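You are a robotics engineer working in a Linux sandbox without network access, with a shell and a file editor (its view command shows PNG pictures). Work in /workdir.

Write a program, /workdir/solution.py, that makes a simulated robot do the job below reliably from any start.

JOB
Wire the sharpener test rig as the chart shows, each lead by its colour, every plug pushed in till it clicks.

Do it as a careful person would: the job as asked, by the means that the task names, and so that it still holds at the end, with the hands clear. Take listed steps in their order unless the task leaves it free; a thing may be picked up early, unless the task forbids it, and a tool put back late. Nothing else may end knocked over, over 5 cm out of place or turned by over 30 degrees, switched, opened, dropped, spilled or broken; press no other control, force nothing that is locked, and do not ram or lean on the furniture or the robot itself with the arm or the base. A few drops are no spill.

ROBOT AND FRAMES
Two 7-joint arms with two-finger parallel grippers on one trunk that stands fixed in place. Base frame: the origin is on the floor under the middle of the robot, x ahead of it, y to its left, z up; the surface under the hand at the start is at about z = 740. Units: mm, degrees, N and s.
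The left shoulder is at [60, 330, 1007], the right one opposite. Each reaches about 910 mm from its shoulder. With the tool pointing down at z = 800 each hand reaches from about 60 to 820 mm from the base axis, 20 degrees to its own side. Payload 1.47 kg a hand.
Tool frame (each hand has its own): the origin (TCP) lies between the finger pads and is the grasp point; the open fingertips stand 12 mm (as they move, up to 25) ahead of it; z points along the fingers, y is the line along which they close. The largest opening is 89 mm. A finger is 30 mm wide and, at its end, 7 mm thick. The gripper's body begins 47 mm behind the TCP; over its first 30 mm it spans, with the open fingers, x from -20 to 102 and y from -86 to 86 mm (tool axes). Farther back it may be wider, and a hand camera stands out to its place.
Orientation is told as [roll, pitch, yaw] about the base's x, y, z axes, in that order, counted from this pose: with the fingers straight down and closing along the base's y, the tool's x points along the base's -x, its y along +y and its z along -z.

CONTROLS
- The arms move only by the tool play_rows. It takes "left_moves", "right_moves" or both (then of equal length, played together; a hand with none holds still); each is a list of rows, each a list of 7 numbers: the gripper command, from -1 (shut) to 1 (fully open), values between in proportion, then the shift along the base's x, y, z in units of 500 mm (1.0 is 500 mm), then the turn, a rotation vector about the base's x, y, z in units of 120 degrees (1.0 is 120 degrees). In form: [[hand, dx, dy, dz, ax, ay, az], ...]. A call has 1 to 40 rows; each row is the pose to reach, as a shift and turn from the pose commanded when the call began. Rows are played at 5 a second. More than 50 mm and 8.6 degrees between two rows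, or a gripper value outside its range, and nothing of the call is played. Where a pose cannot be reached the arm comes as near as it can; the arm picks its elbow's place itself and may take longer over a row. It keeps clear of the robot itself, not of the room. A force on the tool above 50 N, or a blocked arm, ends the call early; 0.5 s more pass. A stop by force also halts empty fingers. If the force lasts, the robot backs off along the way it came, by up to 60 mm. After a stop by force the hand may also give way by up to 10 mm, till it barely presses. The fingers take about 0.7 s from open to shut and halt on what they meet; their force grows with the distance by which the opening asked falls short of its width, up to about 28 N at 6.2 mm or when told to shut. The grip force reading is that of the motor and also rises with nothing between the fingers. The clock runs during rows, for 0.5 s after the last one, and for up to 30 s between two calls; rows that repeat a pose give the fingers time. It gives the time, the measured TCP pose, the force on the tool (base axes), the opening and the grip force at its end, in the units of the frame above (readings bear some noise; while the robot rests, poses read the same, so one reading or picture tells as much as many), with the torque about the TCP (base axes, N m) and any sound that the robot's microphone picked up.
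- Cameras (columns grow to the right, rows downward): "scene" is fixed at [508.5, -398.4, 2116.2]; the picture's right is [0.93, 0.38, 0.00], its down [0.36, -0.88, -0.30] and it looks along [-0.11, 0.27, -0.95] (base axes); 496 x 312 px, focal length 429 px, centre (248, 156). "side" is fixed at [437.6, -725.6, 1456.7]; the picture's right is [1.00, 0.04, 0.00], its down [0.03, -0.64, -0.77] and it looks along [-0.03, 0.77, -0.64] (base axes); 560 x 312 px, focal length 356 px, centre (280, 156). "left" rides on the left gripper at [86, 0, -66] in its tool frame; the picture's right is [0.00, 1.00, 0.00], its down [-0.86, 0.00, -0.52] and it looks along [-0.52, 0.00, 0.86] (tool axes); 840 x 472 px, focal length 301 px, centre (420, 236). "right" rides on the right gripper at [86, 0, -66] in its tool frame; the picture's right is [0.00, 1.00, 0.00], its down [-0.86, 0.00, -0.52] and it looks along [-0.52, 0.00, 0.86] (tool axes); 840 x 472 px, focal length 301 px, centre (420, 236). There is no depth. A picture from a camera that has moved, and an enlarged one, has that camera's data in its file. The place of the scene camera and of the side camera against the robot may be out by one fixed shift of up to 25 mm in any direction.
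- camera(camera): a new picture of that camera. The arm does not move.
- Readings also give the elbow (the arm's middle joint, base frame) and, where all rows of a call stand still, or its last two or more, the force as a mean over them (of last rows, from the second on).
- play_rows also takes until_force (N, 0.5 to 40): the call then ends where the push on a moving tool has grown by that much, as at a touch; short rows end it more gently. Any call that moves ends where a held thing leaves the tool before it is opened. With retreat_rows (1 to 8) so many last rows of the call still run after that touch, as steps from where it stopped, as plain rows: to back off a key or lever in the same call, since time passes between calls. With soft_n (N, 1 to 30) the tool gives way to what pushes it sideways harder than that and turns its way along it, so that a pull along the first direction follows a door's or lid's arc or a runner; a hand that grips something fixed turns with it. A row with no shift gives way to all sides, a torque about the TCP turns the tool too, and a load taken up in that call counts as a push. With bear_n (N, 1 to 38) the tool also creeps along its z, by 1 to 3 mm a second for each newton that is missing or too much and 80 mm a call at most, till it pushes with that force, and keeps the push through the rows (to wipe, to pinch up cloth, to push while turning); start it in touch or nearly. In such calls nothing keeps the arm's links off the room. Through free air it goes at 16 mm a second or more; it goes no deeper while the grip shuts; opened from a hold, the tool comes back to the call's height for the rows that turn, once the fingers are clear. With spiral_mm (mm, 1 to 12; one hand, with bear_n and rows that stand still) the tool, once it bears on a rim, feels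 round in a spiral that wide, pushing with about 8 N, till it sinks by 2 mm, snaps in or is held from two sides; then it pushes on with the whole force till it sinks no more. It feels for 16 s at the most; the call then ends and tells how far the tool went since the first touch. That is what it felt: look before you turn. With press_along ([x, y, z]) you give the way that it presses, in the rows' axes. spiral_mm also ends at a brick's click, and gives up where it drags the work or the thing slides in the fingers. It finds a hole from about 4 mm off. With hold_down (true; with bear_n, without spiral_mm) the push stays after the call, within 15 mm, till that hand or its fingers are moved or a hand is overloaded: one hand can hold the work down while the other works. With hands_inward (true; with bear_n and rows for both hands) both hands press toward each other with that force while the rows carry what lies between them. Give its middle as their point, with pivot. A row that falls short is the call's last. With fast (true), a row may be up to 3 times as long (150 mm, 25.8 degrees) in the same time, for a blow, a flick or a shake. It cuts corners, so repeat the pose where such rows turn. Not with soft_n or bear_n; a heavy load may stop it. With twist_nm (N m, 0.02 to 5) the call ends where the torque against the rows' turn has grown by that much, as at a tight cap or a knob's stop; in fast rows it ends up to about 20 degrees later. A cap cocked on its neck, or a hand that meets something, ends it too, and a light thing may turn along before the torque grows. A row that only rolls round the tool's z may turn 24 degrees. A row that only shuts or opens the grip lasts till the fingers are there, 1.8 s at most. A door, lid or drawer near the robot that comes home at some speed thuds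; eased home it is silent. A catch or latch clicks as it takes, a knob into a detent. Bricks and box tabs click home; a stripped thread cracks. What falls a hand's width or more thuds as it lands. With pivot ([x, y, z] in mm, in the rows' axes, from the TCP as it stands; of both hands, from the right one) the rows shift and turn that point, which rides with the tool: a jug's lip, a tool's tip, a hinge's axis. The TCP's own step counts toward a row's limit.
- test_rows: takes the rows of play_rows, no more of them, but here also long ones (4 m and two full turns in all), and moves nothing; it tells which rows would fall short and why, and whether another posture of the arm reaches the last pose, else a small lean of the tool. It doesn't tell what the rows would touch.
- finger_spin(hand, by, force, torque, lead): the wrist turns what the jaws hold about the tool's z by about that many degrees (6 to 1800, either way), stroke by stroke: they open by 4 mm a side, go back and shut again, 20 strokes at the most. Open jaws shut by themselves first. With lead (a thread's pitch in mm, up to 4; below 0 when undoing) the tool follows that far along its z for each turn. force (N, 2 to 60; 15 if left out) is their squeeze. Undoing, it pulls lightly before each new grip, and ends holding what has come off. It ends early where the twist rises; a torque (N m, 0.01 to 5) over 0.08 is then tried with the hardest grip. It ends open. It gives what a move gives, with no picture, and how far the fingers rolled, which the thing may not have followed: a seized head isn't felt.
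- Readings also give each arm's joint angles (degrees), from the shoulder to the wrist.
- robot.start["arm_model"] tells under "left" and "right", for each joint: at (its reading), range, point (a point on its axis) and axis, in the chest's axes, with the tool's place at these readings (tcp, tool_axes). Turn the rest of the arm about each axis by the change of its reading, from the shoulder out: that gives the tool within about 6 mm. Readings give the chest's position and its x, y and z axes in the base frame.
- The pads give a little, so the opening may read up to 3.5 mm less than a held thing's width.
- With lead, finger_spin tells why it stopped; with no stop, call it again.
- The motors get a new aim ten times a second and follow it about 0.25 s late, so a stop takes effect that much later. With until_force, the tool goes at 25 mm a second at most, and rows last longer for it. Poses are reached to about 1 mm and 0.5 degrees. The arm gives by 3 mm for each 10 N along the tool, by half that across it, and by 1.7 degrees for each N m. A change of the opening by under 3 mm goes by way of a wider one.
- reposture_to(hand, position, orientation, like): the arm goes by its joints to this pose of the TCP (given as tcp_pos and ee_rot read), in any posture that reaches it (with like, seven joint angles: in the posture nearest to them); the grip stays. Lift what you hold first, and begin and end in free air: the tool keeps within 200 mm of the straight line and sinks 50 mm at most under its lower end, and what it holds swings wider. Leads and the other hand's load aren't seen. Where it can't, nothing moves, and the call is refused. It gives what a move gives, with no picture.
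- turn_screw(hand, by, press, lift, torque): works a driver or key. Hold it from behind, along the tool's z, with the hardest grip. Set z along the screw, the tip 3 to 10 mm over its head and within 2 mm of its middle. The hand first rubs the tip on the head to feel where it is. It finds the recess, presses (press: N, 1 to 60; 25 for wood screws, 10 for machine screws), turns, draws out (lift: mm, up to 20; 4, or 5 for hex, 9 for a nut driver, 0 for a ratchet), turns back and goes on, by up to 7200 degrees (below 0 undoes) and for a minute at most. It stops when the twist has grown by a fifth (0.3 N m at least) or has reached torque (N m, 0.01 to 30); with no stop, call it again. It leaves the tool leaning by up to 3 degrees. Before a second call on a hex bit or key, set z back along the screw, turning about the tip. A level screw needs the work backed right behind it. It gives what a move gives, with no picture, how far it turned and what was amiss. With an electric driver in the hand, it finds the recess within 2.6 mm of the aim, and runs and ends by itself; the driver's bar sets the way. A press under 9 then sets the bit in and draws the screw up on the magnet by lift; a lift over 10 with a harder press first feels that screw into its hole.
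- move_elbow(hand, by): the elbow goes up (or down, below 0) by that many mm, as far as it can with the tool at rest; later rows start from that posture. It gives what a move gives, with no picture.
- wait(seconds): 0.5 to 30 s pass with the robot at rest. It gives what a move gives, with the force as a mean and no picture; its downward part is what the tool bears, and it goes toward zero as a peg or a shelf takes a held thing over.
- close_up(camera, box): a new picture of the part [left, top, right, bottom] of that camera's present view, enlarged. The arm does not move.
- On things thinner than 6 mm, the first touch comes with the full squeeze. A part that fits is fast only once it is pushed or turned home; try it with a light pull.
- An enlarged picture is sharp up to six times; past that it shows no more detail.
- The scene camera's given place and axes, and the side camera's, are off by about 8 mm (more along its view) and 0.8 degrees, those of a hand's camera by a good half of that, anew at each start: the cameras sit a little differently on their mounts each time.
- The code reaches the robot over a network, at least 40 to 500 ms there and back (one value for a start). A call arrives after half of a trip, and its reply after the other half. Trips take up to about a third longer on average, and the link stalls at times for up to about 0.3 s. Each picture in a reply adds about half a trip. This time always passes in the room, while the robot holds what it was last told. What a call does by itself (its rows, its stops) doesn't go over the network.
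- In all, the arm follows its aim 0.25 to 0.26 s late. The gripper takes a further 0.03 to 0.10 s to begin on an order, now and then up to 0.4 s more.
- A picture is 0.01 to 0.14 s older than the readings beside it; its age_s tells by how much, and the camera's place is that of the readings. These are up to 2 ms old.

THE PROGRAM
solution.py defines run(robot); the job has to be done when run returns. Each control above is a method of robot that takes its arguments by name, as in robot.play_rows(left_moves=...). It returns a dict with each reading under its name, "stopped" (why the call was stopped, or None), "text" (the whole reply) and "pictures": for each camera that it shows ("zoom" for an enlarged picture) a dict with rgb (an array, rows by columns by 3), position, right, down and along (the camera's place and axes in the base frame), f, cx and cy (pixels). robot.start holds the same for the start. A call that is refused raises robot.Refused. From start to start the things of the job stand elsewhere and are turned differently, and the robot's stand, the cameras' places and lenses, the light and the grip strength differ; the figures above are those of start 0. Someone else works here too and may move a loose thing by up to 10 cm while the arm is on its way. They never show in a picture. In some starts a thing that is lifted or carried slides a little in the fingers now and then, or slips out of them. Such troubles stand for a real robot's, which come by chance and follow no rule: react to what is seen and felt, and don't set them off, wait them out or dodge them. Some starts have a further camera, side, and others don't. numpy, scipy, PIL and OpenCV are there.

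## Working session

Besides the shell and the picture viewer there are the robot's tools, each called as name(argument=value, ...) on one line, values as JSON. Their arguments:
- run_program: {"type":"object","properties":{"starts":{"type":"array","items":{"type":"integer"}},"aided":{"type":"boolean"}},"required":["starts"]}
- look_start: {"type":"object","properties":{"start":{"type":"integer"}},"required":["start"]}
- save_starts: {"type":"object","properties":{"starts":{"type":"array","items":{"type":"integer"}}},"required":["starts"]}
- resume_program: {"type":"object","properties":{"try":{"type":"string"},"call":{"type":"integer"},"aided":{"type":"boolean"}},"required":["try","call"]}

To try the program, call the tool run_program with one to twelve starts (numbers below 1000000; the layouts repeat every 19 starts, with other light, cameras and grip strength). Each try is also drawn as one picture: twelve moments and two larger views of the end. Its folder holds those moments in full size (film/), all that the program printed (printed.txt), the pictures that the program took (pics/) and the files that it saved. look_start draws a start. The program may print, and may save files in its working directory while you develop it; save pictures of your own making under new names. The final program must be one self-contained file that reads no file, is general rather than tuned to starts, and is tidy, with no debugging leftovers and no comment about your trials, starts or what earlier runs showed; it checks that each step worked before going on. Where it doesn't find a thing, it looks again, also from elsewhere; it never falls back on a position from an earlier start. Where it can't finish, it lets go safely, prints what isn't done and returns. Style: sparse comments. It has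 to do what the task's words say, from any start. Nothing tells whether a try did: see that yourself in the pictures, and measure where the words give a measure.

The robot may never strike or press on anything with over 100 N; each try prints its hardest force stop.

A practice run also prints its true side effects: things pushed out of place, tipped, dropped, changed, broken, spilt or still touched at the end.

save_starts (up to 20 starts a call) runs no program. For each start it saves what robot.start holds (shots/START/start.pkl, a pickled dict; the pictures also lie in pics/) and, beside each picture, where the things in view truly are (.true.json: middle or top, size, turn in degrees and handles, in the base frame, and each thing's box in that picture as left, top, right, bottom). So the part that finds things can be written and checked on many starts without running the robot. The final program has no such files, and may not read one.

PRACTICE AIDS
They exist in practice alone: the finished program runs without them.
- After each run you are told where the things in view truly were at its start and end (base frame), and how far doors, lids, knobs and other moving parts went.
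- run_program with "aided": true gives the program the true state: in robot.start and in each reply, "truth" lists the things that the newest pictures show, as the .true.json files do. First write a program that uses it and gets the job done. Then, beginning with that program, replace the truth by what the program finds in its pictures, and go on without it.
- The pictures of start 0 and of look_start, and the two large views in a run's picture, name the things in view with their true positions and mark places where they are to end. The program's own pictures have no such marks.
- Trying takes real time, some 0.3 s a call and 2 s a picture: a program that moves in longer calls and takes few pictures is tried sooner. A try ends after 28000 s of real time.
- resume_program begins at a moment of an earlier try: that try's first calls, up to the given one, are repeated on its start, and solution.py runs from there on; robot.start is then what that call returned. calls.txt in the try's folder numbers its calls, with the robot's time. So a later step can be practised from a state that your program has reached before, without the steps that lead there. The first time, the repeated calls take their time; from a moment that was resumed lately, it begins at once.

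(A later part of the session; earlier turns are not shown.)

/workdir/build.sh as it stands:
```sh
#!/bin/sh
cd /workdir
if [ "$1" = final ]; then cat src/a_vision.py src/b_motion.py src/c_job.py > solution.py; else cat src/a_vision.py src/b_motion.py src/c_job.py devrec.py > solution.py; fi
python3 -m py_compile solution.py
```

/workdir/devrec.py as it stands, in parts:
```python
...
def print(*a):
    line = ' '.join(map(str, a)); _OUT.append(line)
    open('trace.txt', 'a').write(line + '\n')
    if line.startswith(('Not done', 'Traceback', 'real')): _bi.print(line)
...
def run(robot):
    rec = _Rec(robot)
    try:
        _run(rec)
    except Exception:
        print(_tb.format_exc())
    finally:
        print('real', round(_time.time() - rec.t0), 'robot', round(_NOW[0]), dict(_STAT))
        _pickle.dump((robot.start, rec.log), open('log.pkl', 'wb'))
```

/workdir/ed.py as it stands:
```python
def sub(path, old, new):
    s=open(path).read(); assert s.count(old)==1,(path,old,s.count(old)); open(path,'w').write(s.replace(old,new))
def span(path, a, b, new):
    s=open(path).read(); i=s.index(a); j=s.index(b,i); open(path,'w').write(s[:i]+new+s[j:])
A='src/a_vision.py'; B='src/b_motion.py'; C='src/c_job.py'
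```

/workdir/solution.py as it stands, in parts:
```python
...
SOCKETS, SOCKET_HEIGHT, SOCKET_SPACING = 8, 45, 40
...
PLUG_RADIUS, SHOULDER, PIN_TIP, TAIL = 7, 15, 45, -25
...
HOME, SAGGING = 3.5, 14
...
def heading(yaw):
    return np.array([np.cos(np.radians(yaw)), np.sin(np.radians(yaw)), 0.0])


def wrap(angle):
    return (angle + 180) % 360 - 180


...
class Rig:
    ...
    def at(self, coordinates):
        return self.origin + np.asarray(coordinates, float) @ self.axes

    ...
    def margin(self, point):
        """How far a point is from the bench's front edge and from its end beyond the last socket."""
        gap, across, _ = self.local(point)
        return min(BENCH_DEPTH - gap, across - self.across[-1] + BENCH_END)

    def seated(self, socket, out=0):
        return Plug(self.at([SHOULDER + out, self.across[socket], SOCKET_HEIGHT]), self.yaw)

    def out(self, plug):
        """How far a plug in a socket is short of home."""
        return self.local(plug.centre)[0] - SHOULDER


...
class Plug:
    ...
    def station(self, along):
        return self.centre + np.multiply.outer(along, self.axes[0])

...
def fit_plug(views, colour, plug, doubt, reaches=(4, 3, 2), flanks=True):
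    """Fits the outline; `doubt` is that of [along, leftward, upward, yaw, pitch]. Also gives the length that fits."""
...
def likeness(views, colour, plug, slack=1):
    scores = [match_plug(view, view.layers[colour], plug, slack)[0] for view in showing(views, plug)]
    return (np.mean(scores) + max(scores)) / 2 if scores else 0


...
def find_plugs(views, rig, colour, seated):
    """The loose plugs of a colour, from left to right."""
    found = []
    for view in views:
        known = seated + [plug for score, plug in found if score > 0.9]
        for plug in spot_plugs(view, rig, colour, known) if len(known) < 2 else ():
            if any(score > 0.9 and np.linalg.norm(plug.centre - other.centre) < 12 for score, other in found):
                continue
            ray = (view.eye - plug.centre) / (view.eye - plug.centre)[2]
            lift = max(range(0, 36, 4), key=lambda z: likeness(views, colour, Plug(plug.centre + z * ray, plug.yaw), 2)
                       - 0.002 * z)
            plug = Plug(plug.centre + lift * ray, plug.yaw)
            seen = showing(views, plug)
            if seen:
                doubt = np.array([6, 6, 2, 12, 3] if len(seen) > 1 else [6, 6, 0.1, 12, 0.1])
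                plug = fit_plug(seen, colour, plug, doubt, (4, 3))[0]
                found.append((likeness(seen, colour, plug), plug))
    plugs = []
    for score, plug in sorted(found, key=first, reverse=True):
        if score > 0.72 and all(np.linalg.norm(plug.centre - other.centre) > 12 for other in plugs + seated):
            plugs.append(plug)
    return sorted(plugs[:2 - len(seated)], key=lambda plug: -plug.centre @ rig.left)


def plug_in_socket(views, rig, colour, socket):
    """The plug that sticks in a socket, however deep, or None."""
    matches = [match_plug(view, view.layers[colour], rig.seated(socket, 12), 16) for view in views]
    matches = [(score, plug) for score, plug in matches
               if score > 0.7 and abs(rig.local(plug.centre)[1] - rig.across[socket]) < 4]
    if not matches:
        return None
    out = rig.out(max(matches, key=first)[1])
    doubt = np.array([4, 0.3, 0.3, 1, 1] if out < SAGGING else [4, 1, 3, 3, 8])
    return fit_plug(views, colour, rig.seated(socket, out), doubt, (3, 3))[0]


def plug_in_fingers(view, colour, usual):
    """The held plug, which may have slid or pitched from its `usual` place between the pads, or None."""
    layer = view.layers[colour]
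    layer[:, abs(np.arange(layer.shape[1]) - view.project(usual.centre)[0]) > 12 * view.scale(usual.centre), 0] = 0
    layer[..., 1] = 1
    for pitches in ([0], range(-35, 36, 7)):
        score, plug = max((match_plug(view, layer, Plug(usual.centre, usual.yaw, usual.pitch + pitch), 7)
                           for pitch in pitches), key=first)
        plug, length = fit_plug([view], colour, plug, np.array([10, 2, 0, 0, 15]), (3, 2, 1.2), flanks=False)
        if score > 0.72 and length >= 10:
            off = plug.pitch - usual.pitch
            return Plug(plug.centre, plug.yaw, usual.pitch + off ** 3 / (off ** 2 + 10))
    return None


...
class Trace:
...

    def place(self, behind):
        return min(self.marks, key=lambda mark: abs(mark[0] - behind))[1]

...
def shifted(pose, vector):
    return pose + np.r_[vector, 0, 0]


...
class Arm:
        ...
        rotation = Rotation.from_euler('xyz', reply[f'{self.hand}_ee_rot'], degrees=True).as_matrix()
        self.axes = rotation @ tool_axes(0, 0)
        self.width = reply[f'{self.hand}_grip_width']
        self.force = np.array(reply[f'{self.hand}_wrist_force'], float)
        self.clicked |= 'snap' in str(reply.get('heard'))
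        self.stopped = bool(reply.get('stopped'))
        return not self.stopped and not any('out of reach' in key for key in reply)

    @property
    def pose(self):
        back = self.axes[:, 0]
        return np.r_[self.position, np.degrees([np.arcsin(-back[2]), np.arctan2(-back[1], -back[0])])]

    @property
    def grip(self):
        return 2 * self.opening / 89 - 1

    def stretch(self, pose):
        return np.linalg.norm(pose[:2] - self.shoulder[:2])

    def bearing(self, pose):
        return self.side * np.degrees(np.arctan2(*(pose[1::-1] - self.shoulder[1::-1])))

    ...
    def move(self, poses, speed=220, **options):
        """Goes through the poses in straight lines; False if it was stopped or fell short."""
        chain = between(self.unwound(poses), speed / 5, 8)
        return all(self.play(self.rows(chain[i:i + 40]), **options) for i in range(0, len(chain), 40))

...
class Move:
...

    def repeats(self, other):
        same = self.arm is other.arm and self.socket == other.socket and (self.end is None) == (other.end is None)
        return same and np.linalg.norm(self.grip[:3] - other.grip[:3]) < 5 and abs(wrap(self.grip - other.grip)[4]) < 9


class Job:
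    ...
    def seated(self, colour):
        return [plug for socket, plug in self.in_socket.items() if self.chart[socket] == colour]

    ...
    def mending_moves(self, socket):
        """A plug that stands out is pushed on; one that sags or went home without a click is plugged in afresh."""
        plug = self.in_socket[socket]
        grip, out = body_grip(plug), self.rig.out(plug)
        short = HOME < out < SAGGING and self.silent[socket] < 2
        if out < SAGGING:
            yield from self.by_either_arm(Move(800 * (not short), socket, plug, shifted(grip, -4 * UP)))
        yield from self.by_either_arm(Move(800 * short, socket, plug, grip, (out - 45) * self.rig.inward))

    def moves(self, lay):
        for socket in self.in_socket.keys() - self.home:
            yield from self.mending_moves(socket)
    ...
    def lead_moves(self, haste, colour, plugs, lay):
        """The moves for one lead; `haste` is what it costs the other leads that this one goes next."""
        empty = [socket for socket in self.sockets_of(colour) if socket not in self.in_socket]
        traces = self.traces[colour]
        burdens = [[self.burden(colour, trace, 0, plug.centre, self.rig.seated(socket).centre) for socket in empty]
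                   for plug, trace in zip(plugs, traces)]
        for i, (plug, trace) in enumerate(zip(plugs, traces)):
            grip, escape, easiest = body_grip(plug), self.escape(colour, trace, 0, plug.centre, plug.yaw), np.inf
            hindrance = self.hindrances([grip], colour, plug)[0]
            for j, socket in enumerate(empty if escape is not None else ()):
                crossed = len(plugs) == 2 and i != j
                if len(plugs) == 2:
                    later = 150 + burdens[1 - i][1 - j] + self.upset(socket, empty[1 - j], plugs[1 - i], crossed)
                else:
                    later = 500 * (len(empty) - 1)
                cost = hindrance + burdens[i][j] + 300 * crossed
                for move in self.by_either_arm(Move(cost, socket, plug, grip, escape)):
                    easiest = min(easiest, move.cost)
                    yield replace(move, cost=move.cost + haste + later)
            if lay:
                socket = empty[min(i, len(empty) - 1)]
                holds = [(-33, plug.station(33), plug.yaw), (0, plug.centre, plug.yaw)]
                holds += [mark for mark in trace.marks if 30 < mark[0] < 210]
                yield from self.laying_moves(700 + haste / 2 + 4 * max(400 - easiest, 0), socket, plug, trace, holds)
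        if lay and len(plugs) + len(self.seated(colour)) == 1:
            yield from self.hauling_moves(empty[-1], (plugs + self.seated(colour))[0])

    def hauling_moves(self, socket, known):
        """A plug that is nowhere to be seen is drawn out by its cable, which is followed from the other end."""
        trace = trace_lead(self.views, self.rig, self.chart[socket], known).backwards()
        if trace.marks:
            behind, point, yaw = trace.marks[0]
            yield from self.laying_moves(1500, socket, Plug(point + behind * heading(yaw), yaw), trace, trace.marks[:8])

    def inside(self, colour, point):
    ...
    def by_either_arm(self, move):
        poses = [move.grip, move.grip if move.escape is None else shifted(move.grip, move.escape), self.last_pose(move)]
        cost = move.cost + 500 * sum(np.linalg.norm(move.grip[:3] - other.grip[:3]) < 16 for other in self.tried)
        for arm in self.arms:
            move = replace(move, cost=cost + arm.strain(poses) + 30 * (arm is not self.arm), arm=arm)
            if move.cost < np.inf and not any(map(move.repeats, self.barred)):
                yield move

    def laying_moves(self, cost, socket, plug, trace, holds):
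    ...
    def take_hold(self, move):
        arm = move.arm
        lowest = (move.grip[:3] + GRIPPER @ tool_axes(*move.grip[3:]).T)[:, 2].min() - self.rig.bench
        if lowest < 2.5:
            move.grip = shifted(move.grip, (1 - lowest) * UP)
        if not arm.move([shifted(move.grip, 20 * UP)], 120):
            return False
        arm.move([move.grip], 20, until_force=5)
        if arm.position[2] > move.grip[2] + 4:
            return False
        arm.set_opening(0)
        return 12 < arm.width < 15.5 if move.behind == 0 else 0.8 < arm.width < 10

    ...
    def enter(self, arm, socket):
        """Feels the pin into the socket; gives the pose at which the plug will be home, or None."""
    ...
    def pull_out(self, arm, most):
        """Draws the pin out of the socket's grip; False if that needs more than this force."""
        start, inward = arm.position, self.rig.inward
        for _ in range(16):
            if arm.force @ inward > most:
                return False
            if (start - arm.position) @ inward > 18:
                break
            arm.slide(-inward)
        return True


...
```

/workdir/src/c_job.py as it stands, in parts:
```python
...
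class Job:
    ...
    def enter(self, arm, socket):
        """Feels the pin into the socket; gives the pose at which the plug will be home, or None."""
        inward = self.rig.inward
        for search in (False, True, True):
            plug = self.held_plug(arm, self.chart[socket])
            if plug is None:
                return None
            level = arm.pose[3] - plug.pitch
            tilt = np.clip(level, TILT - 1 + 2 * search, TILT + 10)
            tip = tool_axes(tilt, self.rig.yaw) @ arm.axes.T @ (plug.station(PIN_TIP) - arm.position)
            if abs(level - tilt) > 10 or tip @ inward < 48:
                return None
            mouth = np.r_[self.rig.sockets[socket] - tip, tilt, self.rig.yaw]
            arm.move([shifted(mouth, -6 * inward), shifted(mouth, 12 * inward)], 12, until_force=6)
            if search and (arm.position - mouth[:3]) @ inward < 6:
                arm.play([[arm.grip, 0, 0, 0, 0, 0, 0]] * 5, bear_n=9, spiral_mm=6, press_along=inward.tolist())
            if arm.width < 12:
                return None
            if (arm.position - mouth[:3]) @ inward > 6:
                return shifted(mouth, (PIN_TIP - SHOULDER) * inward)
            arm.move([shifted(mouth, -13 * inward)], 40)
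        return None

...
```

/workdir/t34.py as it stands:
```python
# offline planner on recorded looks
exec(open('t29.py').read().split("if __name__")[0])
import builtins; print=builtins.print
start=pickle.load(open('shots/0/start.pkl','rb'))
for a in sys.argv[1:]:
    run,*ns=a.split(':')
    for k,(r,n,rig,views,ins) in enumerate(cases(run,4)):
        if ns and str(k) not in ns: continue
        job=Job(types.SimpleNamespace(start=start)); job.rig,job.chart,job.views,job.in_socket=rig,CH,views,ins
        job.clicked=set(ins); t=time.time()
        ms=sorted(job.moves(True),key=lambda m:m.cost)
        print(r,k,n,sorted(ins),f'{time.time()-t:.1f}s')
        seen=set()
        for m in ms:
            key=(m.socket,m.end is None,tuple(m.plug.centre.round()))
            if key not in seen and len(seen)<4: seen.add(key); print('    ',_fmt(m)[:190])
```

```bash
cd /workdir && cat > /tmp/e3.py <<'EOF'
exec(open('ed.py').read())
span(A,"    def seated(self, socket, out=0):","    def out(self, plug):",'''    def seated(self, socket, out=0, sag=0):
        """A plug with its pin in a socket; it sags about the socket's mouth."""
        mouth = Plug(self.at([0, self.across[socket], SOCKET_HEIGHT]), self.yaw, sag)
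        return replace(mouth, centre=mouth.station(-SHOULDER - out))

''')
span(A,"    doubt = np.array([4, 0.3, 0.3, 1, 1] if out < SAGGING","\n\ndef plug_in_fingers",'''    if out < SAGGING:
        return fit_plug(views, colour, rig.seated(socket, out), np.array([4, 0.3, 0.3, 1, 1]), (3, 3))[0]
    plug = max((rig.seated(socket, *pose) for pose in product(range(SAGGING - 2, 31, 3), range(0, 43, 6))),
               key=lambda plug: likeness(views, colour, plug))
    return fit_plug(views, colour, plug, np.array([3, 2, 1, 5, 4]), (3, 3))[0]
''')
sub(A,'''    """The loose plugs of a colour, from left to right."""''','''    """The loose plugs of a colour that lie on the bench, from left to right."""''')
sub(A,"""        if score > 0.72 and all(np.linalg.norm(plug.centre - other.centre) > 12 for other in plugs + seated):
""","""        apart = all(np.linalg.norm(plug.centre - other.centre) > 12 for other in plugs + seated)
        if score > 0.72 and apart and rig.margin(plug.centre) > -5:
""")
sub(C,"""        same = self.arm is other.arm and self.socket == other.socket and (self.end is None) == (other.end is None)
        return same and np.linalg.norm(self.grip[:3] - other.grip[:3]) < 5 and abs(wrap(self.grip - other.grip)[4]) < 9
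""","""        alike = self.arm is other.arm and self.socket == other.socket and (self.end is None) == (other.end is None)
        return alike and self.near(other) and abs(wrap(self.grip[4] - other.grip[4])) < 25
""")
sub(C,"""    def repeats(self, other):
""","""    def near(self, other):
        return np.linalg.norm(self.grip[:3] - other.grip[:3]) < 16

    def repeats(self, other):
""")
sub(C,"sum(np.linalg.norm(move.grip[:3] - other.grip[:3]) < 16 for other in self.tried)","sum(map(move.near, self.tried))")
sub(C,"""            behind, point, yaw = trace.marks[0]
            yield from self.laying_moves(1500, socket, Plug(point + behind * heading(yaw), yaw), trace, trace.marks[:8])
""","""            behind, point, yaw = trace.marks[0]
            yield from self.laying_moves(1500, socket, Plug(point + behind * heading(yaw), yaw), trace, trace.holds)
""")
sub(C,"""                holds = [(-33, plug.station(33), plug.yaw), (0, plug.centre, plug.yaw)]
                holds += [mark for mark in trace.marks if 30 < mark[0] < 210]
""","""                holds = [(-33, plug.station(33), plug.yaw), (0, plug.centre, plug.yaw), *trace.holds]
""")
sub(A,"""    def place(self, behind):
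        return min(self.marks""","""    @property
    def holds(self):
        \"\"\"The marks at which the cable may be held to move the plug.\"\"\"
        return [mark for mark in self.marks if 30 < mark[0] < 210]

    def place(self, behind):
        return min(self.marks""")
sub(C,"return 12 < arm.width < 15.5 if move.behind == 0","return 13 < arm.width < 15.5 if move.behind == 0")
sub(C,'''False if that needs more than this force."""''','''False if that needs more than this force or the plug slips."""''')
sub(C,"            if arm.force @ inward > most:","            if arm.force @ inward > most or arm.width < 12:")
EOF
python3 /tmp/e3.py && awk 'length>120' src/*.py; cat > sag.py <<'EOF'

_plug_in = Job.plug_in
_DEPTHS = [9, 5, 12, 7, 3, 15, 6, 20]
_SAGGED = set()
def _plug_in_short(self, move):
    if move.socket in _SAGGED:
        return _plug_in(self, move)
    seat = self.enter(move.arm, move.socket)
    if seat is None:
        return _plug_in(self, move)
    depth = _DEPTHS[len(_SAGGED)]; _SAGGED.add(move.socket)
    move.arm.move([shifted(seat, (depth - 30) * self.rig.inward)], 12, until_force=12)
    print('LEFT AT', depth)
    return False
Job.plug_in = _plug_in_short
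EOF
python3 - <<'EOF'
s=open('/workdir/devrec.py').read()
s=s.replace("_pickle.dump((robot.start, rec.log), open('log.pkl', 'wb'))","_pickle.dump((robot.start, rec.log), open('log.pkl', 'wb'))")
open('/workdir/devrec.py','w').write(s)
EOF
./build.sh; python3 t34.py 024_start108:0:1:2 ; rm -f trace.txt; cat sag.py >> solution.py
```

```text
024_start108 0 35 [] 2.2s
     Move(358 right s5 <[639.1 -65.9 747.4] y-21 p1.4> )
     Move(375 left s0 <[599.5 104.2 746.6] y-25 p0.7> )
     Move(551 right s5 <[ 599.4 -168.5  747.4] y-21 p0.4> )
     Move(579 right s7 <[639.1 -65.9 747.4] y-21 p1.4> )
024_start108 1 63 [5] 2.3s
     Move(71 right s7 <[ 597.1 -178.8  748.2] y19 p0.7> )
     Move(1296 right s4 <[540.8 224.7 746.9] y-24 p-1.5> )
     Move(1375 left s0 <[599.2 104.  747.3] y-25 p0.8> )
     Move(1598 left s2 <[599.2 104.  747.3] y-25 p0.8> )
024_start108 2 91 [5, 7] 2.0s
     Move(295 right s4 <[540.7 224.5 746.9] y-26 p0.2> )
     Move(375 left s0 <[599.2 103.9 747.3] y-25 p0.7> )
     Move(598 left s2 <[599.2 103.9 747.3] y-25 p0.7> )
     Move(601 left s0 <[550.7   5.2 747.5] y-26 p1.0> )
```

run_program(starts=[146,135])

```text
start 146: the program ran to its end; ended at 1683 s after 818 calls; force stops 0; side effects: none; picture: runs/027_start146/film.png
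truly, at the start (base frame, mm): red lead middle [486.0, 98.0, 743.0]; red plug middle [608.0, 100.0, 747.0], turned -116.0 degrees; red plug middle [560.0, 1.0, 747.0], turned -116.0 degrees; yellow lead middle [479.0, 319.0, 743.0]; yellow plug middle [601.0, 317.0, 747.0], turned -118.0 degrees; yellow plug middle [550.0, 220.0, 747.0], turned -117.0 degrees; green lead middle [416.0, -303.0, 743.0]; green plug middle [512.0, -228.0, 747.0], turned -79.0 degrees; green plug middle [534.0, -336.0, 747.0], turned -78.0 degrees; blue lead middle [527.0, -81.0, 743.0]; blue plug middle [648.0, -70.0, 747.0], turned -111.0 degrees; blue plug middle [609.0, -172.0, 747.0], turned -111.0 degrees
truly, at the end (base frame, mm): red lead middle [567.0, 209.0, 765.0]; red plug middle [670.0, 290.0, 785.0], turned -90.0 degrees; red plug middle [670.0, 130.0, 785.0], turned -90.0 degrees; yellow lead middle [578.0, 79.0, 766.0]; yellow plug middle [670.0, 190.0, 785.0], turned -90.0 degrees; yellow plug middle [670.0, -30.0, 785.0], turned -90.0 degrees; green lead middle [577.0, -82.0, 773.0]; green plug middle [670.0, 30.0, 785.0], turned -90.0 degrees; green plug middle [670.0, -195.0, 785.0], turned -90.0 degrees; blue lead middle [570.0, -222.0, 769.0]; blue plug middle [670.0, -135.0, 785.0], turned -90.0 degrees; blue plug middle [670.0, -310.0, 785.0], turned -90.0 degrees
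real 1651 robot 1682 {'approach': 24, 'pull_out': 16, 'snap': 8, 'enter!': 1, 'put_down': 1, 'plug_in!': 6, 'push_home!': 5}

start 135: the program ran to its end; ended at 1001 s after 614 calls; force stops 0; side effects: none; picture: runs/027_start135/film.png
truly, at the start (base frame, mm): red lead middle [331.0, 50.0, 743.0]; red plug middle [429.0, 123.0, 747.0], turned -80.0 degrees; red plug middle [448.0, 15.0, 747.0], turned -80.0 degrees; yellow lead middle [324.0, 241.0, 743.0]; yellow plug middle [412.0, 325.0, 747.0], turned -73.0 degrees; yellow plug middle [444.0, 220.0, 747.0], turned -73.0 degrees; green lead middle [360.0, -286.0, 743.0]; green plug middle [473.0, -240.0, 747.0], turned -95.0 degrees; green plug middle [464.0, -350.0, 747.0], turned -95.0 degrees; blue lead middle [361.0, -138.0, 743.0]; blue plug middle [465.0, -74.0, 747.0], turned -85.0 degrees; blue plug middle [474.0, -183.0, 747.0], turned -85.0 degrees
truly, at the end (base frame, mm): red lead middle [417.0, 210.0, 766.0]; red plug middle [520.0, 290.0, 785.0], turned -90.0 degrees; red plug middle [520.0, 130.0, 785.0], turned -90.0 degrees; yellow lead middle [435.0, 73.0, 769.0]; yellow plug middle [519.0, -30.0, 785.0], turned -90.0 degrees; yellow plug middle [520.0, 190.0, 785.0], turned -90.0 degrees; green lead middle [435.0, -76.0, 768.0]; green plug middle [520.0, -195.0, 785.0], turned -90.0 degrees; green plug middle [520.0, 30.0, 785.0], turned -90.0 degrees; blue lead middle [419.0, -223.0, 767.0]; blue plug middle [520.0, -135.0, 785.0], turned -90.0 degrees; blue plug middle [520.0, -310.0, 785.0], turned -90.0 degrees
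real 1205 robot 1001 {'approach': 19, 'pull_out': 8, 'snap': 8, 'enter!': 2, 'put_down': 2, 'plug_in!': 3, 'push_home!': 1}
```

```bash
cd /workdir && for r in 027_start146 027_start135; do echo == $r; grep -v "^       Move\|found\|aim\|carry\|stopped" runs/$r/trace.txt | cut -c1-175 | awk '/LEFT AT|approach|held_plug|push_home|put_down|heard|pull_out/' | sed 's/| at/|/' | head -110; done | cut -c1-150 | head -150
```

```text
== 027_start146
60s #37 approach [Move(358 right s5 <[639.6 -66.7 747.6] y-20 p1.1> )] -> True | [ 629.8  -63.2 1001.4   14.   -20.6] w 89.0 F [0.  0.9 0.6]
82s #46 held_plug  -> <[ 617.5 -136.8  783.5] y-0 p0.3> | [ 608.  -136.2  805.4   14.1   -0. ] w 14.3 F [-0.4 -0.4 -0.6]
LEFT AT 9
112s #58 approach [Move(6 right s5 <[ 641.2 -135.   785.1] y-0 p5.8>  ESC[-26.1  -0.   -0. ])] -> True | [ 630.8 -134.5  999.6   14.    -0.1] w 19.6 F
131s #72 pull_out  -> True | [ 609.6 -135.8  807.6   14.    -0.6] w 14.0 F [0.5 0.  0.6]
138s #75 held_plug  -> <[ 614.9 -136.3  783.9] y0 p0.1> | [ 606.5 -135.7  805.7   14.1    0.3] w 14.0 F [ 0.   0.  -0.4]
        #87 play_rows {'heard': 'snap'}
158s #89 push_home  -> True | [ 650.9 -135.3  806.6   13.8    0.1] w 14.0 F [-1.3  2.  -3. ]
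182s #99 approach [Move(90 right s7 <[ 599.1 -181.3  747.5] y25 p0.5> )] -> True | [ 589.2 -185.1  999.7   14.    25.2] w 19.6 F [-0.9  0.   0.4]
205s #108 held_plug  -> <[ 619.1 -311.4  783.6] y-0 p0.0> | [ 606.3 -310.9  805.8   14.    -0.1] w 13.7 F [ 0.3 -0.4 -0.5]
LEFT AT 5
234s #120 approach [Move(254 right s7 <[ 638.6 -298.7  766.6] y-19 p18.1> )] -> True | [ 628.5 -294.8  998.6   13.9  -18.7] w 19.7 F [ 0.2  0.2 -0.6]
252s #129 held_plug  -> <[ 618.7 -310.2  783.1] y-0 p16.3> | [ 606.6 -309.7  804.9   14.    -0.5] w 14.0 F [-1.   0.3 -0.8]
261s #131 put_down  -> None | [ 548.7 -288.5  772.6   14.3   -0.4] w 14.0 F [-0.9 -0.2  1.3]
286s #141 approach [Move(54 right s7 <[ 561.6 -290.8  746.8] y-19 p1.6> )] -> True | [ 551.2 -286.3  999.8   13.9  -19.4] w 19.4 F [ 0.1 -0.3  0.3]
305s #150 held_plug  -> <[ 616.8 -312.   784.8] y-0 p0.3> | [ 605.8 -311.5  806.8   14.1   -0.1] w 13.5 F [0.2 0.1 0. ]
        #156 play_rows {'heard': 'snap'}
319s #159 push_home  -> True | [ 650.3 -310.4  806.3   13.2   -0. ] w 13.5 F [-1.   1.3 -5. ]
343s #169 approach [Move(290 right s4 <[540.5 223.8 746.8] y-29 p0.7> )] -> True | [ 479.   166.6 1000.1   13.8  -28.7] w 19.5 F [ 0.6 -0.2 -0.1]
371s #178 held_plug  -> <[620.3 -30.2 783.8] y0 p3.0> | [605.8 -29.7 806.   14.1  -0. ] w 14.0 F [-0.7  0.5 -0.3]
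LEFT AT 12
401s #190 approach [Move(41 right s4 <[638.7 -30.6 779.6] y0 p10.2>  ESC[-23.6  -0.   -0. ])] -> True | [628.3 -30.9 999.1  14.    0.3] w 19.4 F [0.4 
420s #204 pull_out  -> True | [607.4 -31.4 800.9  13.8   0.3] w 13.4 F [-0.7  1.1  0.2]
427s #207 held_plug  -> <[619.8 -29.8 783.7] y0 p8.7> | [606.2 -29.  805.6  14.2   0.3] w 13.4 F [-0.1  0.3 -0.1]
441s #216 push_home  -> False | [631.4 -30.9 800.   12.    0.6] w 13.7 F [-1.1  3.9 -4.6]
444s #219 pull_out  -> False | [630.8 -30.6 800.9  12.9   0.1] w 13.5 F [ 6.7  2.4 -2.6]
475s #230 approach [Move(250 left s1 <[557.2 210.6 747.2] y58 p1.5> )] -> True | [552.2 201.4 999.8  13.9  58. ] w 89.2 F [ 0.2  0.6 -0.4]
494s #239 held_plug  -> <[616.1 187.9 784.1] y0 p-0.1> | [604.9 188.  806.2  13.9   0.3] w 14.0 F [-0.1 -0.4 -0.5]
501s #243 held_plug  -> <[615.4 190.6 784.8] y-0 p-0.1> | [605.2 190.4 806.5  13.8  -0.2] w 14.0 F [ 0.2 -0.8 -0.1]
LEFT AT 7
532s #255 approach [Move(20 left s1 <[639.6 188.8 780.7] y1 p9.5>  ESC[-24.6  -0.   -0. ])] -> True | [ 629.3  188.3 1000.8   13.8    0.9] w 19.7 F [ 
552s #269 pull_out  -> True | [609.5 188.7 800.4  14.    1. ] w 14.3 F [0.  0.2 0.3]
558s #272 held_plug  -> <[617.3 189.9 786.4] y0 p7.5> | [606.6 189.9 808.3  14.2   0.1] w 14.3 F [ 0.3 -0.7 -0.1]
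576s #283 push_home  -> False | [638.  190.5 798.5  12.   -0.5] w 14.3 F [-0.6 -4.4 -7. ]
578s #285 pull_out  -> False | [637.6 190.1 798.5  12.6  -0. ] w 14.3 F [ 6.2 -2.7 -4.9]
622s #302 approach [Move(541 right s4 <[639.3 -27.9 780.4] y-2 p10.2>  ESC[-24.2  -0.   -0. ])] -> True | [ 629.   -27.6 1000.3   13.7   -2.1] w 19.3 
642s #316 pull_out  -> True | [608.6 -26.6 802.2  14.1  -4. ] w 13.9 F [-0.3 -0.4  0.3]
649s #319 held_plug  -> <[616.3 -32.8 786.8] y-0 p5.4> | [606.8 -32.3 808.9  13.9  -0.1] w 13.7 F [ 0.2  0.9 -0.2]
656s #323 held_plug  -> <[616.9 -30.7 780.8] y-0 p5.9> | [607.6 -30.1 802.9  12.8  -0.1] w 13.7 F [-0.5 -0.3  0.1]
672s #333 push_home  -> False | [632.6 -30.6 801.7  14.3   0.7] w 13.7 F [-4.5  1.8 -2.3]
675s #336 pull_out  -> False | [631.6 -31.3 805.3  15.5   0.3] w 13.7 F [ 4.   2.4 -1.4]
723s #353 approach [Move(520 left s1 <[639.9 187.  780.5] y3 p9.9>  ESC[-24.9  -0.   -0. ])] -> True | [629.  185.7 998.6  14.2   3.3] w 19.6 F [-0.3 
742s #367 pull_out  -> True | [609.4 186.5 801.8  14.    4.3] w 14.2 F [-0.4  0.7 -0.9]
748s #370 held_plug  -> <[617.5 188.6 783. ] y-0 p7.4> | [607.  188.8 805.   14.1  -0.2] w 14.2 F [ 0.1  0.  -0.2]
755s #374 held_plug  -> <[617.2 189.2 780.4] y0 p7.0> | [607.5 189.6 802.3  12.7  -0. ] w 14.2 F [-0.3 -0.9  0. ]
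770s #383 push_home  -> False | [633.1 190.2 797.6  14.1  -0.4] w 14.2 F [-2.9 -1.9 -6. ]
773s #385 pull_out  -> False | [632.6 190.1 798.1  14.9  -0.3] w 14.2 F [ 6.4 -3.5 -5.1]
822s #403 approach [Move(909 left s0 <[599.6 103.6 746.9] y-26 p1.1> LAY b95 grip [514.2 145.1 765.6   0.  157.4] end [468.5 237.2 765.6   0.  180. ] 
877s #421 approach [Move(213 left s3 <[ 454.1 -190.7  747.7] y39 p1.4> )] -> True | [ 444.1 -194.3 1000.3   14.1   38.8] w 19.9 F [-0.2 -0.6 -0.2]
905s #430 held_plug  -> <[618.7  29.5 785.8] y0 p0.2> | [606.7  29.5 807.7  14.1  -0. ] w 14.0 F [-0.5  0.5  0.5]
LEFT AT 3
935s #442 approach [Move(213 left s3 <[622.6  28.4 747.5] y10 p-2.6> )] -> True | [611.8  26.8 998.3  14.   10.2] w 19.7 F [ 0.1 -1.   1. ]
953s #451 held_plug  -> <[617.7  29.3 782.8] y0 p-0.5> | [606.1  29.3 804.7  13.8   0.2] w 13.6 F [-0.4 -0.7 -0.5]
960s #455 held_plug  -> <[616.2  30.1 784.8] y-0 p-0.1> | [604.8  30.6 806.5  14.3  -0.2] w 13.6 F [0.2 0.3 0.1]
        #464 play_rows {'heard': 'snap'}
979s #466 push_home  -> True | [651.5  30.1 805.9  13.3  -1. ] w 13.6 F [-0.6 -3.3 -4.8]
1010s #477 approach [Move(318 right s6 <[ 513.3 -208.4  747. ] y-78 p1.5> )] -> True | [ 510.9 -198.3 1000.4   13.7  -78. ] w 19.7 F [-0.3 -1.2  0.3]
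1030s #486 held_plug  -> <[ 618.5 -195.8  784.5] y-0 p0.3> | [ 606.5 -195.4  806.4   14.    -0.3] w 13.8 F [ 0.2 -0.4 -0.4]
LEFT AT 15
1060s #498 approach [Move(22 right s6 <[ 644.4 -194.8  785. ] y-0 p4.3>  ESC[-29.3  -0.   -0. ])] -> True | [ 633.6 -194.7  999.    14.1   -0. ] w 19.
1078s #511 pull_out  -> True | [ 614.1 -195.5  806.8   14.     0.5] w 13.7 F [-0.1  1.   0.1]
1084s #514 held_plug  -> <[ 617.9 -196.7  784.6] y0 p0.1> | [ 607.4 -196.5  806.5   14.    -0. ] w 13.7 F [-1.   0.1 -0.2]
        #520 play_rows {'heard': 'snap'}
1099s #523 push_home  -> True | [ 649.7 -195.4  807.3   13.8    0.3] w 13.7 F [-0.8  3.  -3.6]
1141s #540 approach [Move(264 left s2 <[486.   86.6 746.5] y-31 p0.3>  ESC[-22.1  13.1  13. ])] -> True | [476.7  92.4 999.7  14.  -30.7] w 19.6 F [ 0
1163s #549 held_plug  -> <[615.3 129.6 783.8] y-0 p0.2> | [606.4 129.8 805.5  14.2  -0.4] w 13.8 F [ 0.6 -0.7 -0.3]
LEFT AT 6
1194s #561 approach [Move(6 left s2 <[638.4 128.6 780.3] y2 p8.8>  ESC[-23.4  -0.   -0. ])] -> True | [627.7 128.1 999.7  14.    1.6] w 19.6 F [-0.8  
1213s #574 pull_out  -> True | [611.9 127.2 801.7  14.2   1. ] w 14.1 F [0.3 0.3 0. ]
1220s #577 held_plug  -> <[615.8 130.  782.3] y0 p8.7> | [606.3 130.1 804.5  13.9   0.1] w 14.1 F [ 0.6  0.5 -0.3]
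1245s #595 push_home  -> False | [655.2 130.1 801.9  12.   -0.3] w 13.7 F [-4.4 -4.4 -5.3]
1248s #597 pull_out  -> False | [654.9 130.1 801.7  12.7  -0.2] w 13.7 F [ 4.3 -3.6 -3.6]
1273s #607 approach [Move(7 left s2 <[656.7 129.8 785.1] y-0 p3.1>  ESC[-41.7  -0.   -0. ])] -> True | [646.5 129.6 999.7  13.8  -0.4] w 19.1 F [0.  0
1292s #621 pull_out  -> True | [624.6 129.4 806.4  14.2  -0.3] w 14.2 F [0.4 1.8 0.6]
1299s #624 held_plug  -> <[620.2 128.2 784. ] y-0 p0.1> | [606.6 128.5 806.3  13.9  -0.1] w 14.2 F [0.  0.8 0.2]
        #631 play_rows {'heard': 'snap'}
1313s #633 push_home  -> True | [648.5 129.7 806.   13.5  -0.1] w 14.2 F [ 0.5 -3.1 -3.1]
1338s #643 approach [Move(48 left s0 <[567.2 242.  746.3] y18 p0.2> )] -> True | [ 557.3  239.  1000.4   14.    17.7] w 19.5 F [-0.1  0.5  0.8]
1358s #652 held_plug  -> <[615.  291.1 784.7] y0 p0.9> | [603.8 291.1 806.9  14.1   0.1] w 13.6 F [-0.5  1.   0.2]
LEFT AT 20
1388s #664 approach [Move(48 left s0 <[648.9 289.2 785.3] y0 p1.4> REPUSH )] -> True | [638.4 289.2 999.6  13.7   0.2] w 19.7 F [ 0.2 -0.1  0.6]
        #675 play_rows {'heard': 'snap'}
1408s #678 push_home  -> True | [650.1 289.8 802.6  13.4  -0. ] w 13.7 F [ 2.4 -1.9 -4.7]
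1448s #695 approach [Move(1041 right s4 <[641.5 -29.7 784.6] y-0 p3.2>  ESC[-26.4  -0.   -0. ])] -> True | [ 630.9  -30.5 1000.5   13.9   -0.6] w 19.7
1468s #709 pull_out  -> True | [612.  -30.4 804.9  14.2  -1.2] w 13.9 F [ 0.  -0.2  1.2]
1475s #712 held_plug  -> <[616.8 -29.9 783.7] y0 p1.1> | [605.6 -29.7 806.   13.9   0.3] w 13.9 F [-0.3  0.7  0.3]
        #719 play_rows {'heard': 'snap'}
1489s #721 push_home  -> True | [651.  -30.  807.4  12.4  -0.1] w 13.9 F [-2.7  2.6 -2.3]
1531s #738 approach [Move(1020 left s1 <[639.3 187.4 780.3] y3 p9.2>  ESC[-24.2  -0.   -0. ])] -> True | [628.  186.3 999.3  13.8   2.6] w 19.5 F [ 0.
1550s #752 pull_out  -> True | [609.1 186.8 801.3  14.    3. ] w 14.3 F [-0.1  0.3  0. ]
1557s #755 held_plug  -> <[618.6 189.2 784. ] y0 p8.6> | [606.  189.3 806.1  14.1   0.1] w 14.3 F [-0.4  0.3  0.3]
1574s #766 push_home  -> True | [637.6 190.2 798.4  12.   -0.3] w 14.3 F [-0.3 -2.7 -5.1]
1621s #784 approach [Move(1050 left s1 <[640.9 188.5 784.4] y1 p4.4>  ESC[-25.9  -0.   -0. ])] -> True | [630.5 188.4 999.8  14.1   1. ] w 19.8 F [-0.
1641s #798 pull_out  -> True | [609.9 187.8 806.6  14.2   1.1] w 13.9 F [0.6 0.  0.1]
1648s #801 held_plug  -> <[617.5 190.2 783.1] y0 p1.3> | [606.9 190.1 805.3  13.9   0.2] w 13.9 F [ 0.5 -0.4 -1.2]
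        #807 play_rows {'heard': 'snap'}
1662s #810 push_home  -> True | [652.5 190.2 804.5  12.7  -0.4] w 13.9 F [ 1.6 -2.7 -6.3]
real 1651 robot 1682 {'approach': 24, 'pull_out': 16, 'snap': 8, 'enter!': 1, 'put_down': 1, 'plug_in!': 6, 'push_home!': 5}
== 027_start135
39s #37 approach [Move(223 right s7 <[ 463.8 -184.4  746.9] y5 p0.9> )] -> True | [ 452.9 -184.9  999.7   14.     5. ] w 89.0 F [-0.5 -0.5 -0.4]
57s #46 held_plug  -> <[ 469.3 -313.1  782.2] y0 p-0.0> | [ 457.5 -313.   804.1   14.     0.1] w 13.8 F [ 0.4 -0.1  0.3]
LEFT AT 9
81s #58 approach [Move(52 right s7 <[ 488.8 -309.3  784.2] y-0 p3.1>  ESC[-23.6  -0.   -0. ])] -> True | [ 478.2 -309.4  999.    13.9   -0. ] w 19.9 F
94s #72 pull_out  -> True | [ 457.3 -309.4  806.    13.9    0.5] w 13.8 F [-0.2 -0.3  0. ]
99s #75 held_plug  -> <[ 466.  -310.7  782.5] y0 p0.2> | [ 455.7 -310.   804.6   14.2    0.1] w 13.8 F [0.3 0.7 0.5]
        #80 play_rows {'heard': 'snap'}
110s #85 push_home  -> True | [ 503.5 -310.2  804.    13.1    0.1] w 13.8 F [ -0.5   1.9 -13. ]
134s #96 approach [Move(82 left s5 <[447.8 -94.1 746.9] y46 p-0.6> )] -> True | [ 440.5 -101.6  999.6   13.9   45.9] w 89.0 F [-0.5  0.1 -0.7]
149s #105 held_plug  -> <[ 468.  -136.   783.9] y-0 p0.2> | [ 456.6 -135.7  805.8   14.1   -0.3] w 14.0 F [-0.5 -0.2 -0.6]
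LEFT AT 5
174s #117 approach [Move(20 left s5 <[ 487.1 -136.5  775.7] y2 p13.3>  ESC[-21.9  -0.   -0. ])] -> True | [ 476.9 -136.7  999.8   14.     1.7] w 20.1 
188s #131 pull_out  -> True | [ 454.8 -137.1  797.4   14.     2.7] w 14.1 F [-0.6  0.2  0.1]
194s #134 held_plug  -> <[ 474.2 -136.3  781.1] y0 p16.0> | [ 457.4 -135.9  803.1   14.2    0.4] w 14.1 F [-0.2  0.1  0.1]
202s #136 put_down  -> None | [ 396.2 -190.4  770.4   13.9   -0. ] w 14.1 F [-0.3  0.3  0.7]
224s #146 approach [Move(20 left s5 <[ 410.4 -186.   746.7] y25 p-0.2> )] -> True | [ 400.9 -189.4 1000.8   14.1   24.6] w 19.8 F [ 0.3  0.5 -0.3]
241s #155 held_plug  -> <[ 467.1 -134.7  782.9] y-0 p0.9> | [ 456.2 -134.4  805.1   14.    -0.1] w 13.6 F [ 0.2  0.  -0.1]
246s #159 held_plug  -> <[ 466.5 -135.   784.2] y0 p-0.3> | [ 456.7 -134.7  806.2   13.1    0.3] w 13.6 F [ 0.1 -0.1 -0.1]
        #167 play_rows {'heard': 'snap'}
261s #171 push_home  -> True | [ 501.1 -135.4  806.2   12.5   -0.2] w 13.6 F [-6.6 -0.8 -1.4]
280s #181 approach [Move(210 left s0 <[418.3 121.  747.3] y11 p0.6> )] -> True | [408.  118.8 999.3  13.9  10.8] w 20.1 F [-0.4  0.4  0.4]
300s #190 held_plug  -> <[466.2 289.8 782.8] y0 p0.3> | [456.  290.1 804.8  13.8   0.4] w 14.2 F [-0.6  0.5  0.2]
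LEFT AT 12
323s #202 approach [Move(44 left s0 <[491.5 289.8 784.4] y-0 p2.0>  ESC[-26.6  -0.   -0. ])] -> True | [480.8 289.8 999.4  13.9  -0.2] w 19.8 F [-0.4 
336s #216 pull_out  -> True | [459.7 289.  807.6  13.8  -0.1] w 14.2 F [ 0.1 -0.3 -0.3]
342s #219 held_plug  -> <[466.  288.9 784.7] y0 p0.2> | [457.  289.3 806.6  14.2  -0. ] w 14.2 F [ 0.2  0.7 -0.4]
        #231 play_rows {'heard': 'snap'}
357s #234 push_home  -> True | [502.9 289.7 804.1  12.8   0.1] w 14.2 F [-1.9 -1.3 -7.6]
381s #245 approach [Move(46 right s2 <[424.7  55.5 747.2] y-57 p1.3> )] -> True | [ 419.    64.9 1000.3   14.1  -56.9] w 19.8 F [0.1 0.8 0.4]
397s #254 held_plug  -> <[465.6 130.7 782.5] y0 p-0.1> | [454.9 130.9 804.8  13.8  -0. ] w 14.2 F [-0.2  0.9 -0.3]
LEFT AT 7
421s #266 approach [Move(16 right s2 <[489.2 130.4 780.5] y0 p6.4>  ESC[-24.2  -0.   -0. ])] -> True | [ 479.   130.  1000.6   14.     0.2] w 19.8 F [
435s #280 pull_out  -> True | [459.3 131.  798.4  13.9  -0.8] w 13.7 F [-1.   1.  -0.3]
441s #283 held_plug  -> <[472.6 129.7 782.5] y-0 p11.5> | [456.2 129.9 804.9  14.   -0.4] w 13.7 F [ 0.7  0.2 -0.6]
449s #285 put_down  -> None | [397.5 155.3 770.1  14.   -0.4] w 13.7 F [ 0.6 -0.4  0.1]
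470s #295 approach [Move(16 right s2 <[409.5 152.7 746.7] y-24 p-2.2> )] -> True | [ 400.3  156.2 1001.2   14.1  -24.3] w 19.7 F [-0.1  0.1  1.4]
486s #304 held_plug  -> <[470.  128.3 782.3] y-0 p0.1> | [457.1 128.4 804.5  14.1  -0.1] w 13.5 F [0.6 0.1 0.4]
491s #308 held_plug  -> <[465.7 129.5 784.2] y-0 p-0.2> | [454.4 129.7 806.1  13.9  -0.1] w 13.5 F [0.5 0.3 0.6]
        #315 play_rows {'heard': 'snap'}
502s #318 push_home  -> True | [499.2 129.7 805.   14.4   0.4] w 13.5 F [-5.4  1.9  0.1]
536s #335 approach [Move(615 left s1 <[434.4 217.1 746.3] y17 p0.5> )] -> True | [423.9 214.  999.5  14.1  17. ] w 19.5 F [0.7 0.3 0.5]
551s #344 held_plug  -> <[467.1 188.6 782.8] y-0 p0.5> | [456.4 189.1 804.7  14.   -0. ] w 14.2 F [-0.1 -0.1  0.1]
LEFT AT 3
588s #363 approach [Move(620 right s6 <[ 462.5 -239.3  746.8] y-4 p1.0> )] -> True | [ 452.3 -238.6  999.2   13.8   -3.8] w 19.9 F [-0.4 -0.1  0.4]
604s #372 held_plug  -> <[ 467.  -196.8  783.6] y-0 p-0.1> | [ 455.5 -196.8  805.8   13.6   -0.1] w 14.2 F [-0.4  0.8  0.6]
LEFT AT 15
627s #384 approach [Move(10 right s6 <[ 494.5 -194.2  785.2] y1 p3.7>  ESC[-29.3  -0.   -0. ])] -> True | [ 484.1 -194.7  999.3   14.     1.4] w 19.8 
640s #398 pull_out  -> True | [ 465.1 -194.5  804.5   14.2    0.1] w 13.9 F [0.4 0.4 0.9]
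646s #401 held_plug  -> <[ 468.1 -196.8  782.3] y0 p2.5> | [ 455.5 -197.   804.4   13.8    0.2] w 13.9 F [-0.2 -0.7 -0.8]
        #408 play_rows {'heard': 'snap'}
```

```bash
cd /workdir && python3 - <<'EOF'
exec(open('ed.py').read())
sub(C,"if abs(level - tilt) > 10 or tip @ inward < 48:","if abs(level - tilt) > 5.5 or tip @ inward < 48:")
EOF
./build.sh; cp -r src src_v4a; rm -f runs/027_*/log.pkl.tmp
```

```text
(no output)
```

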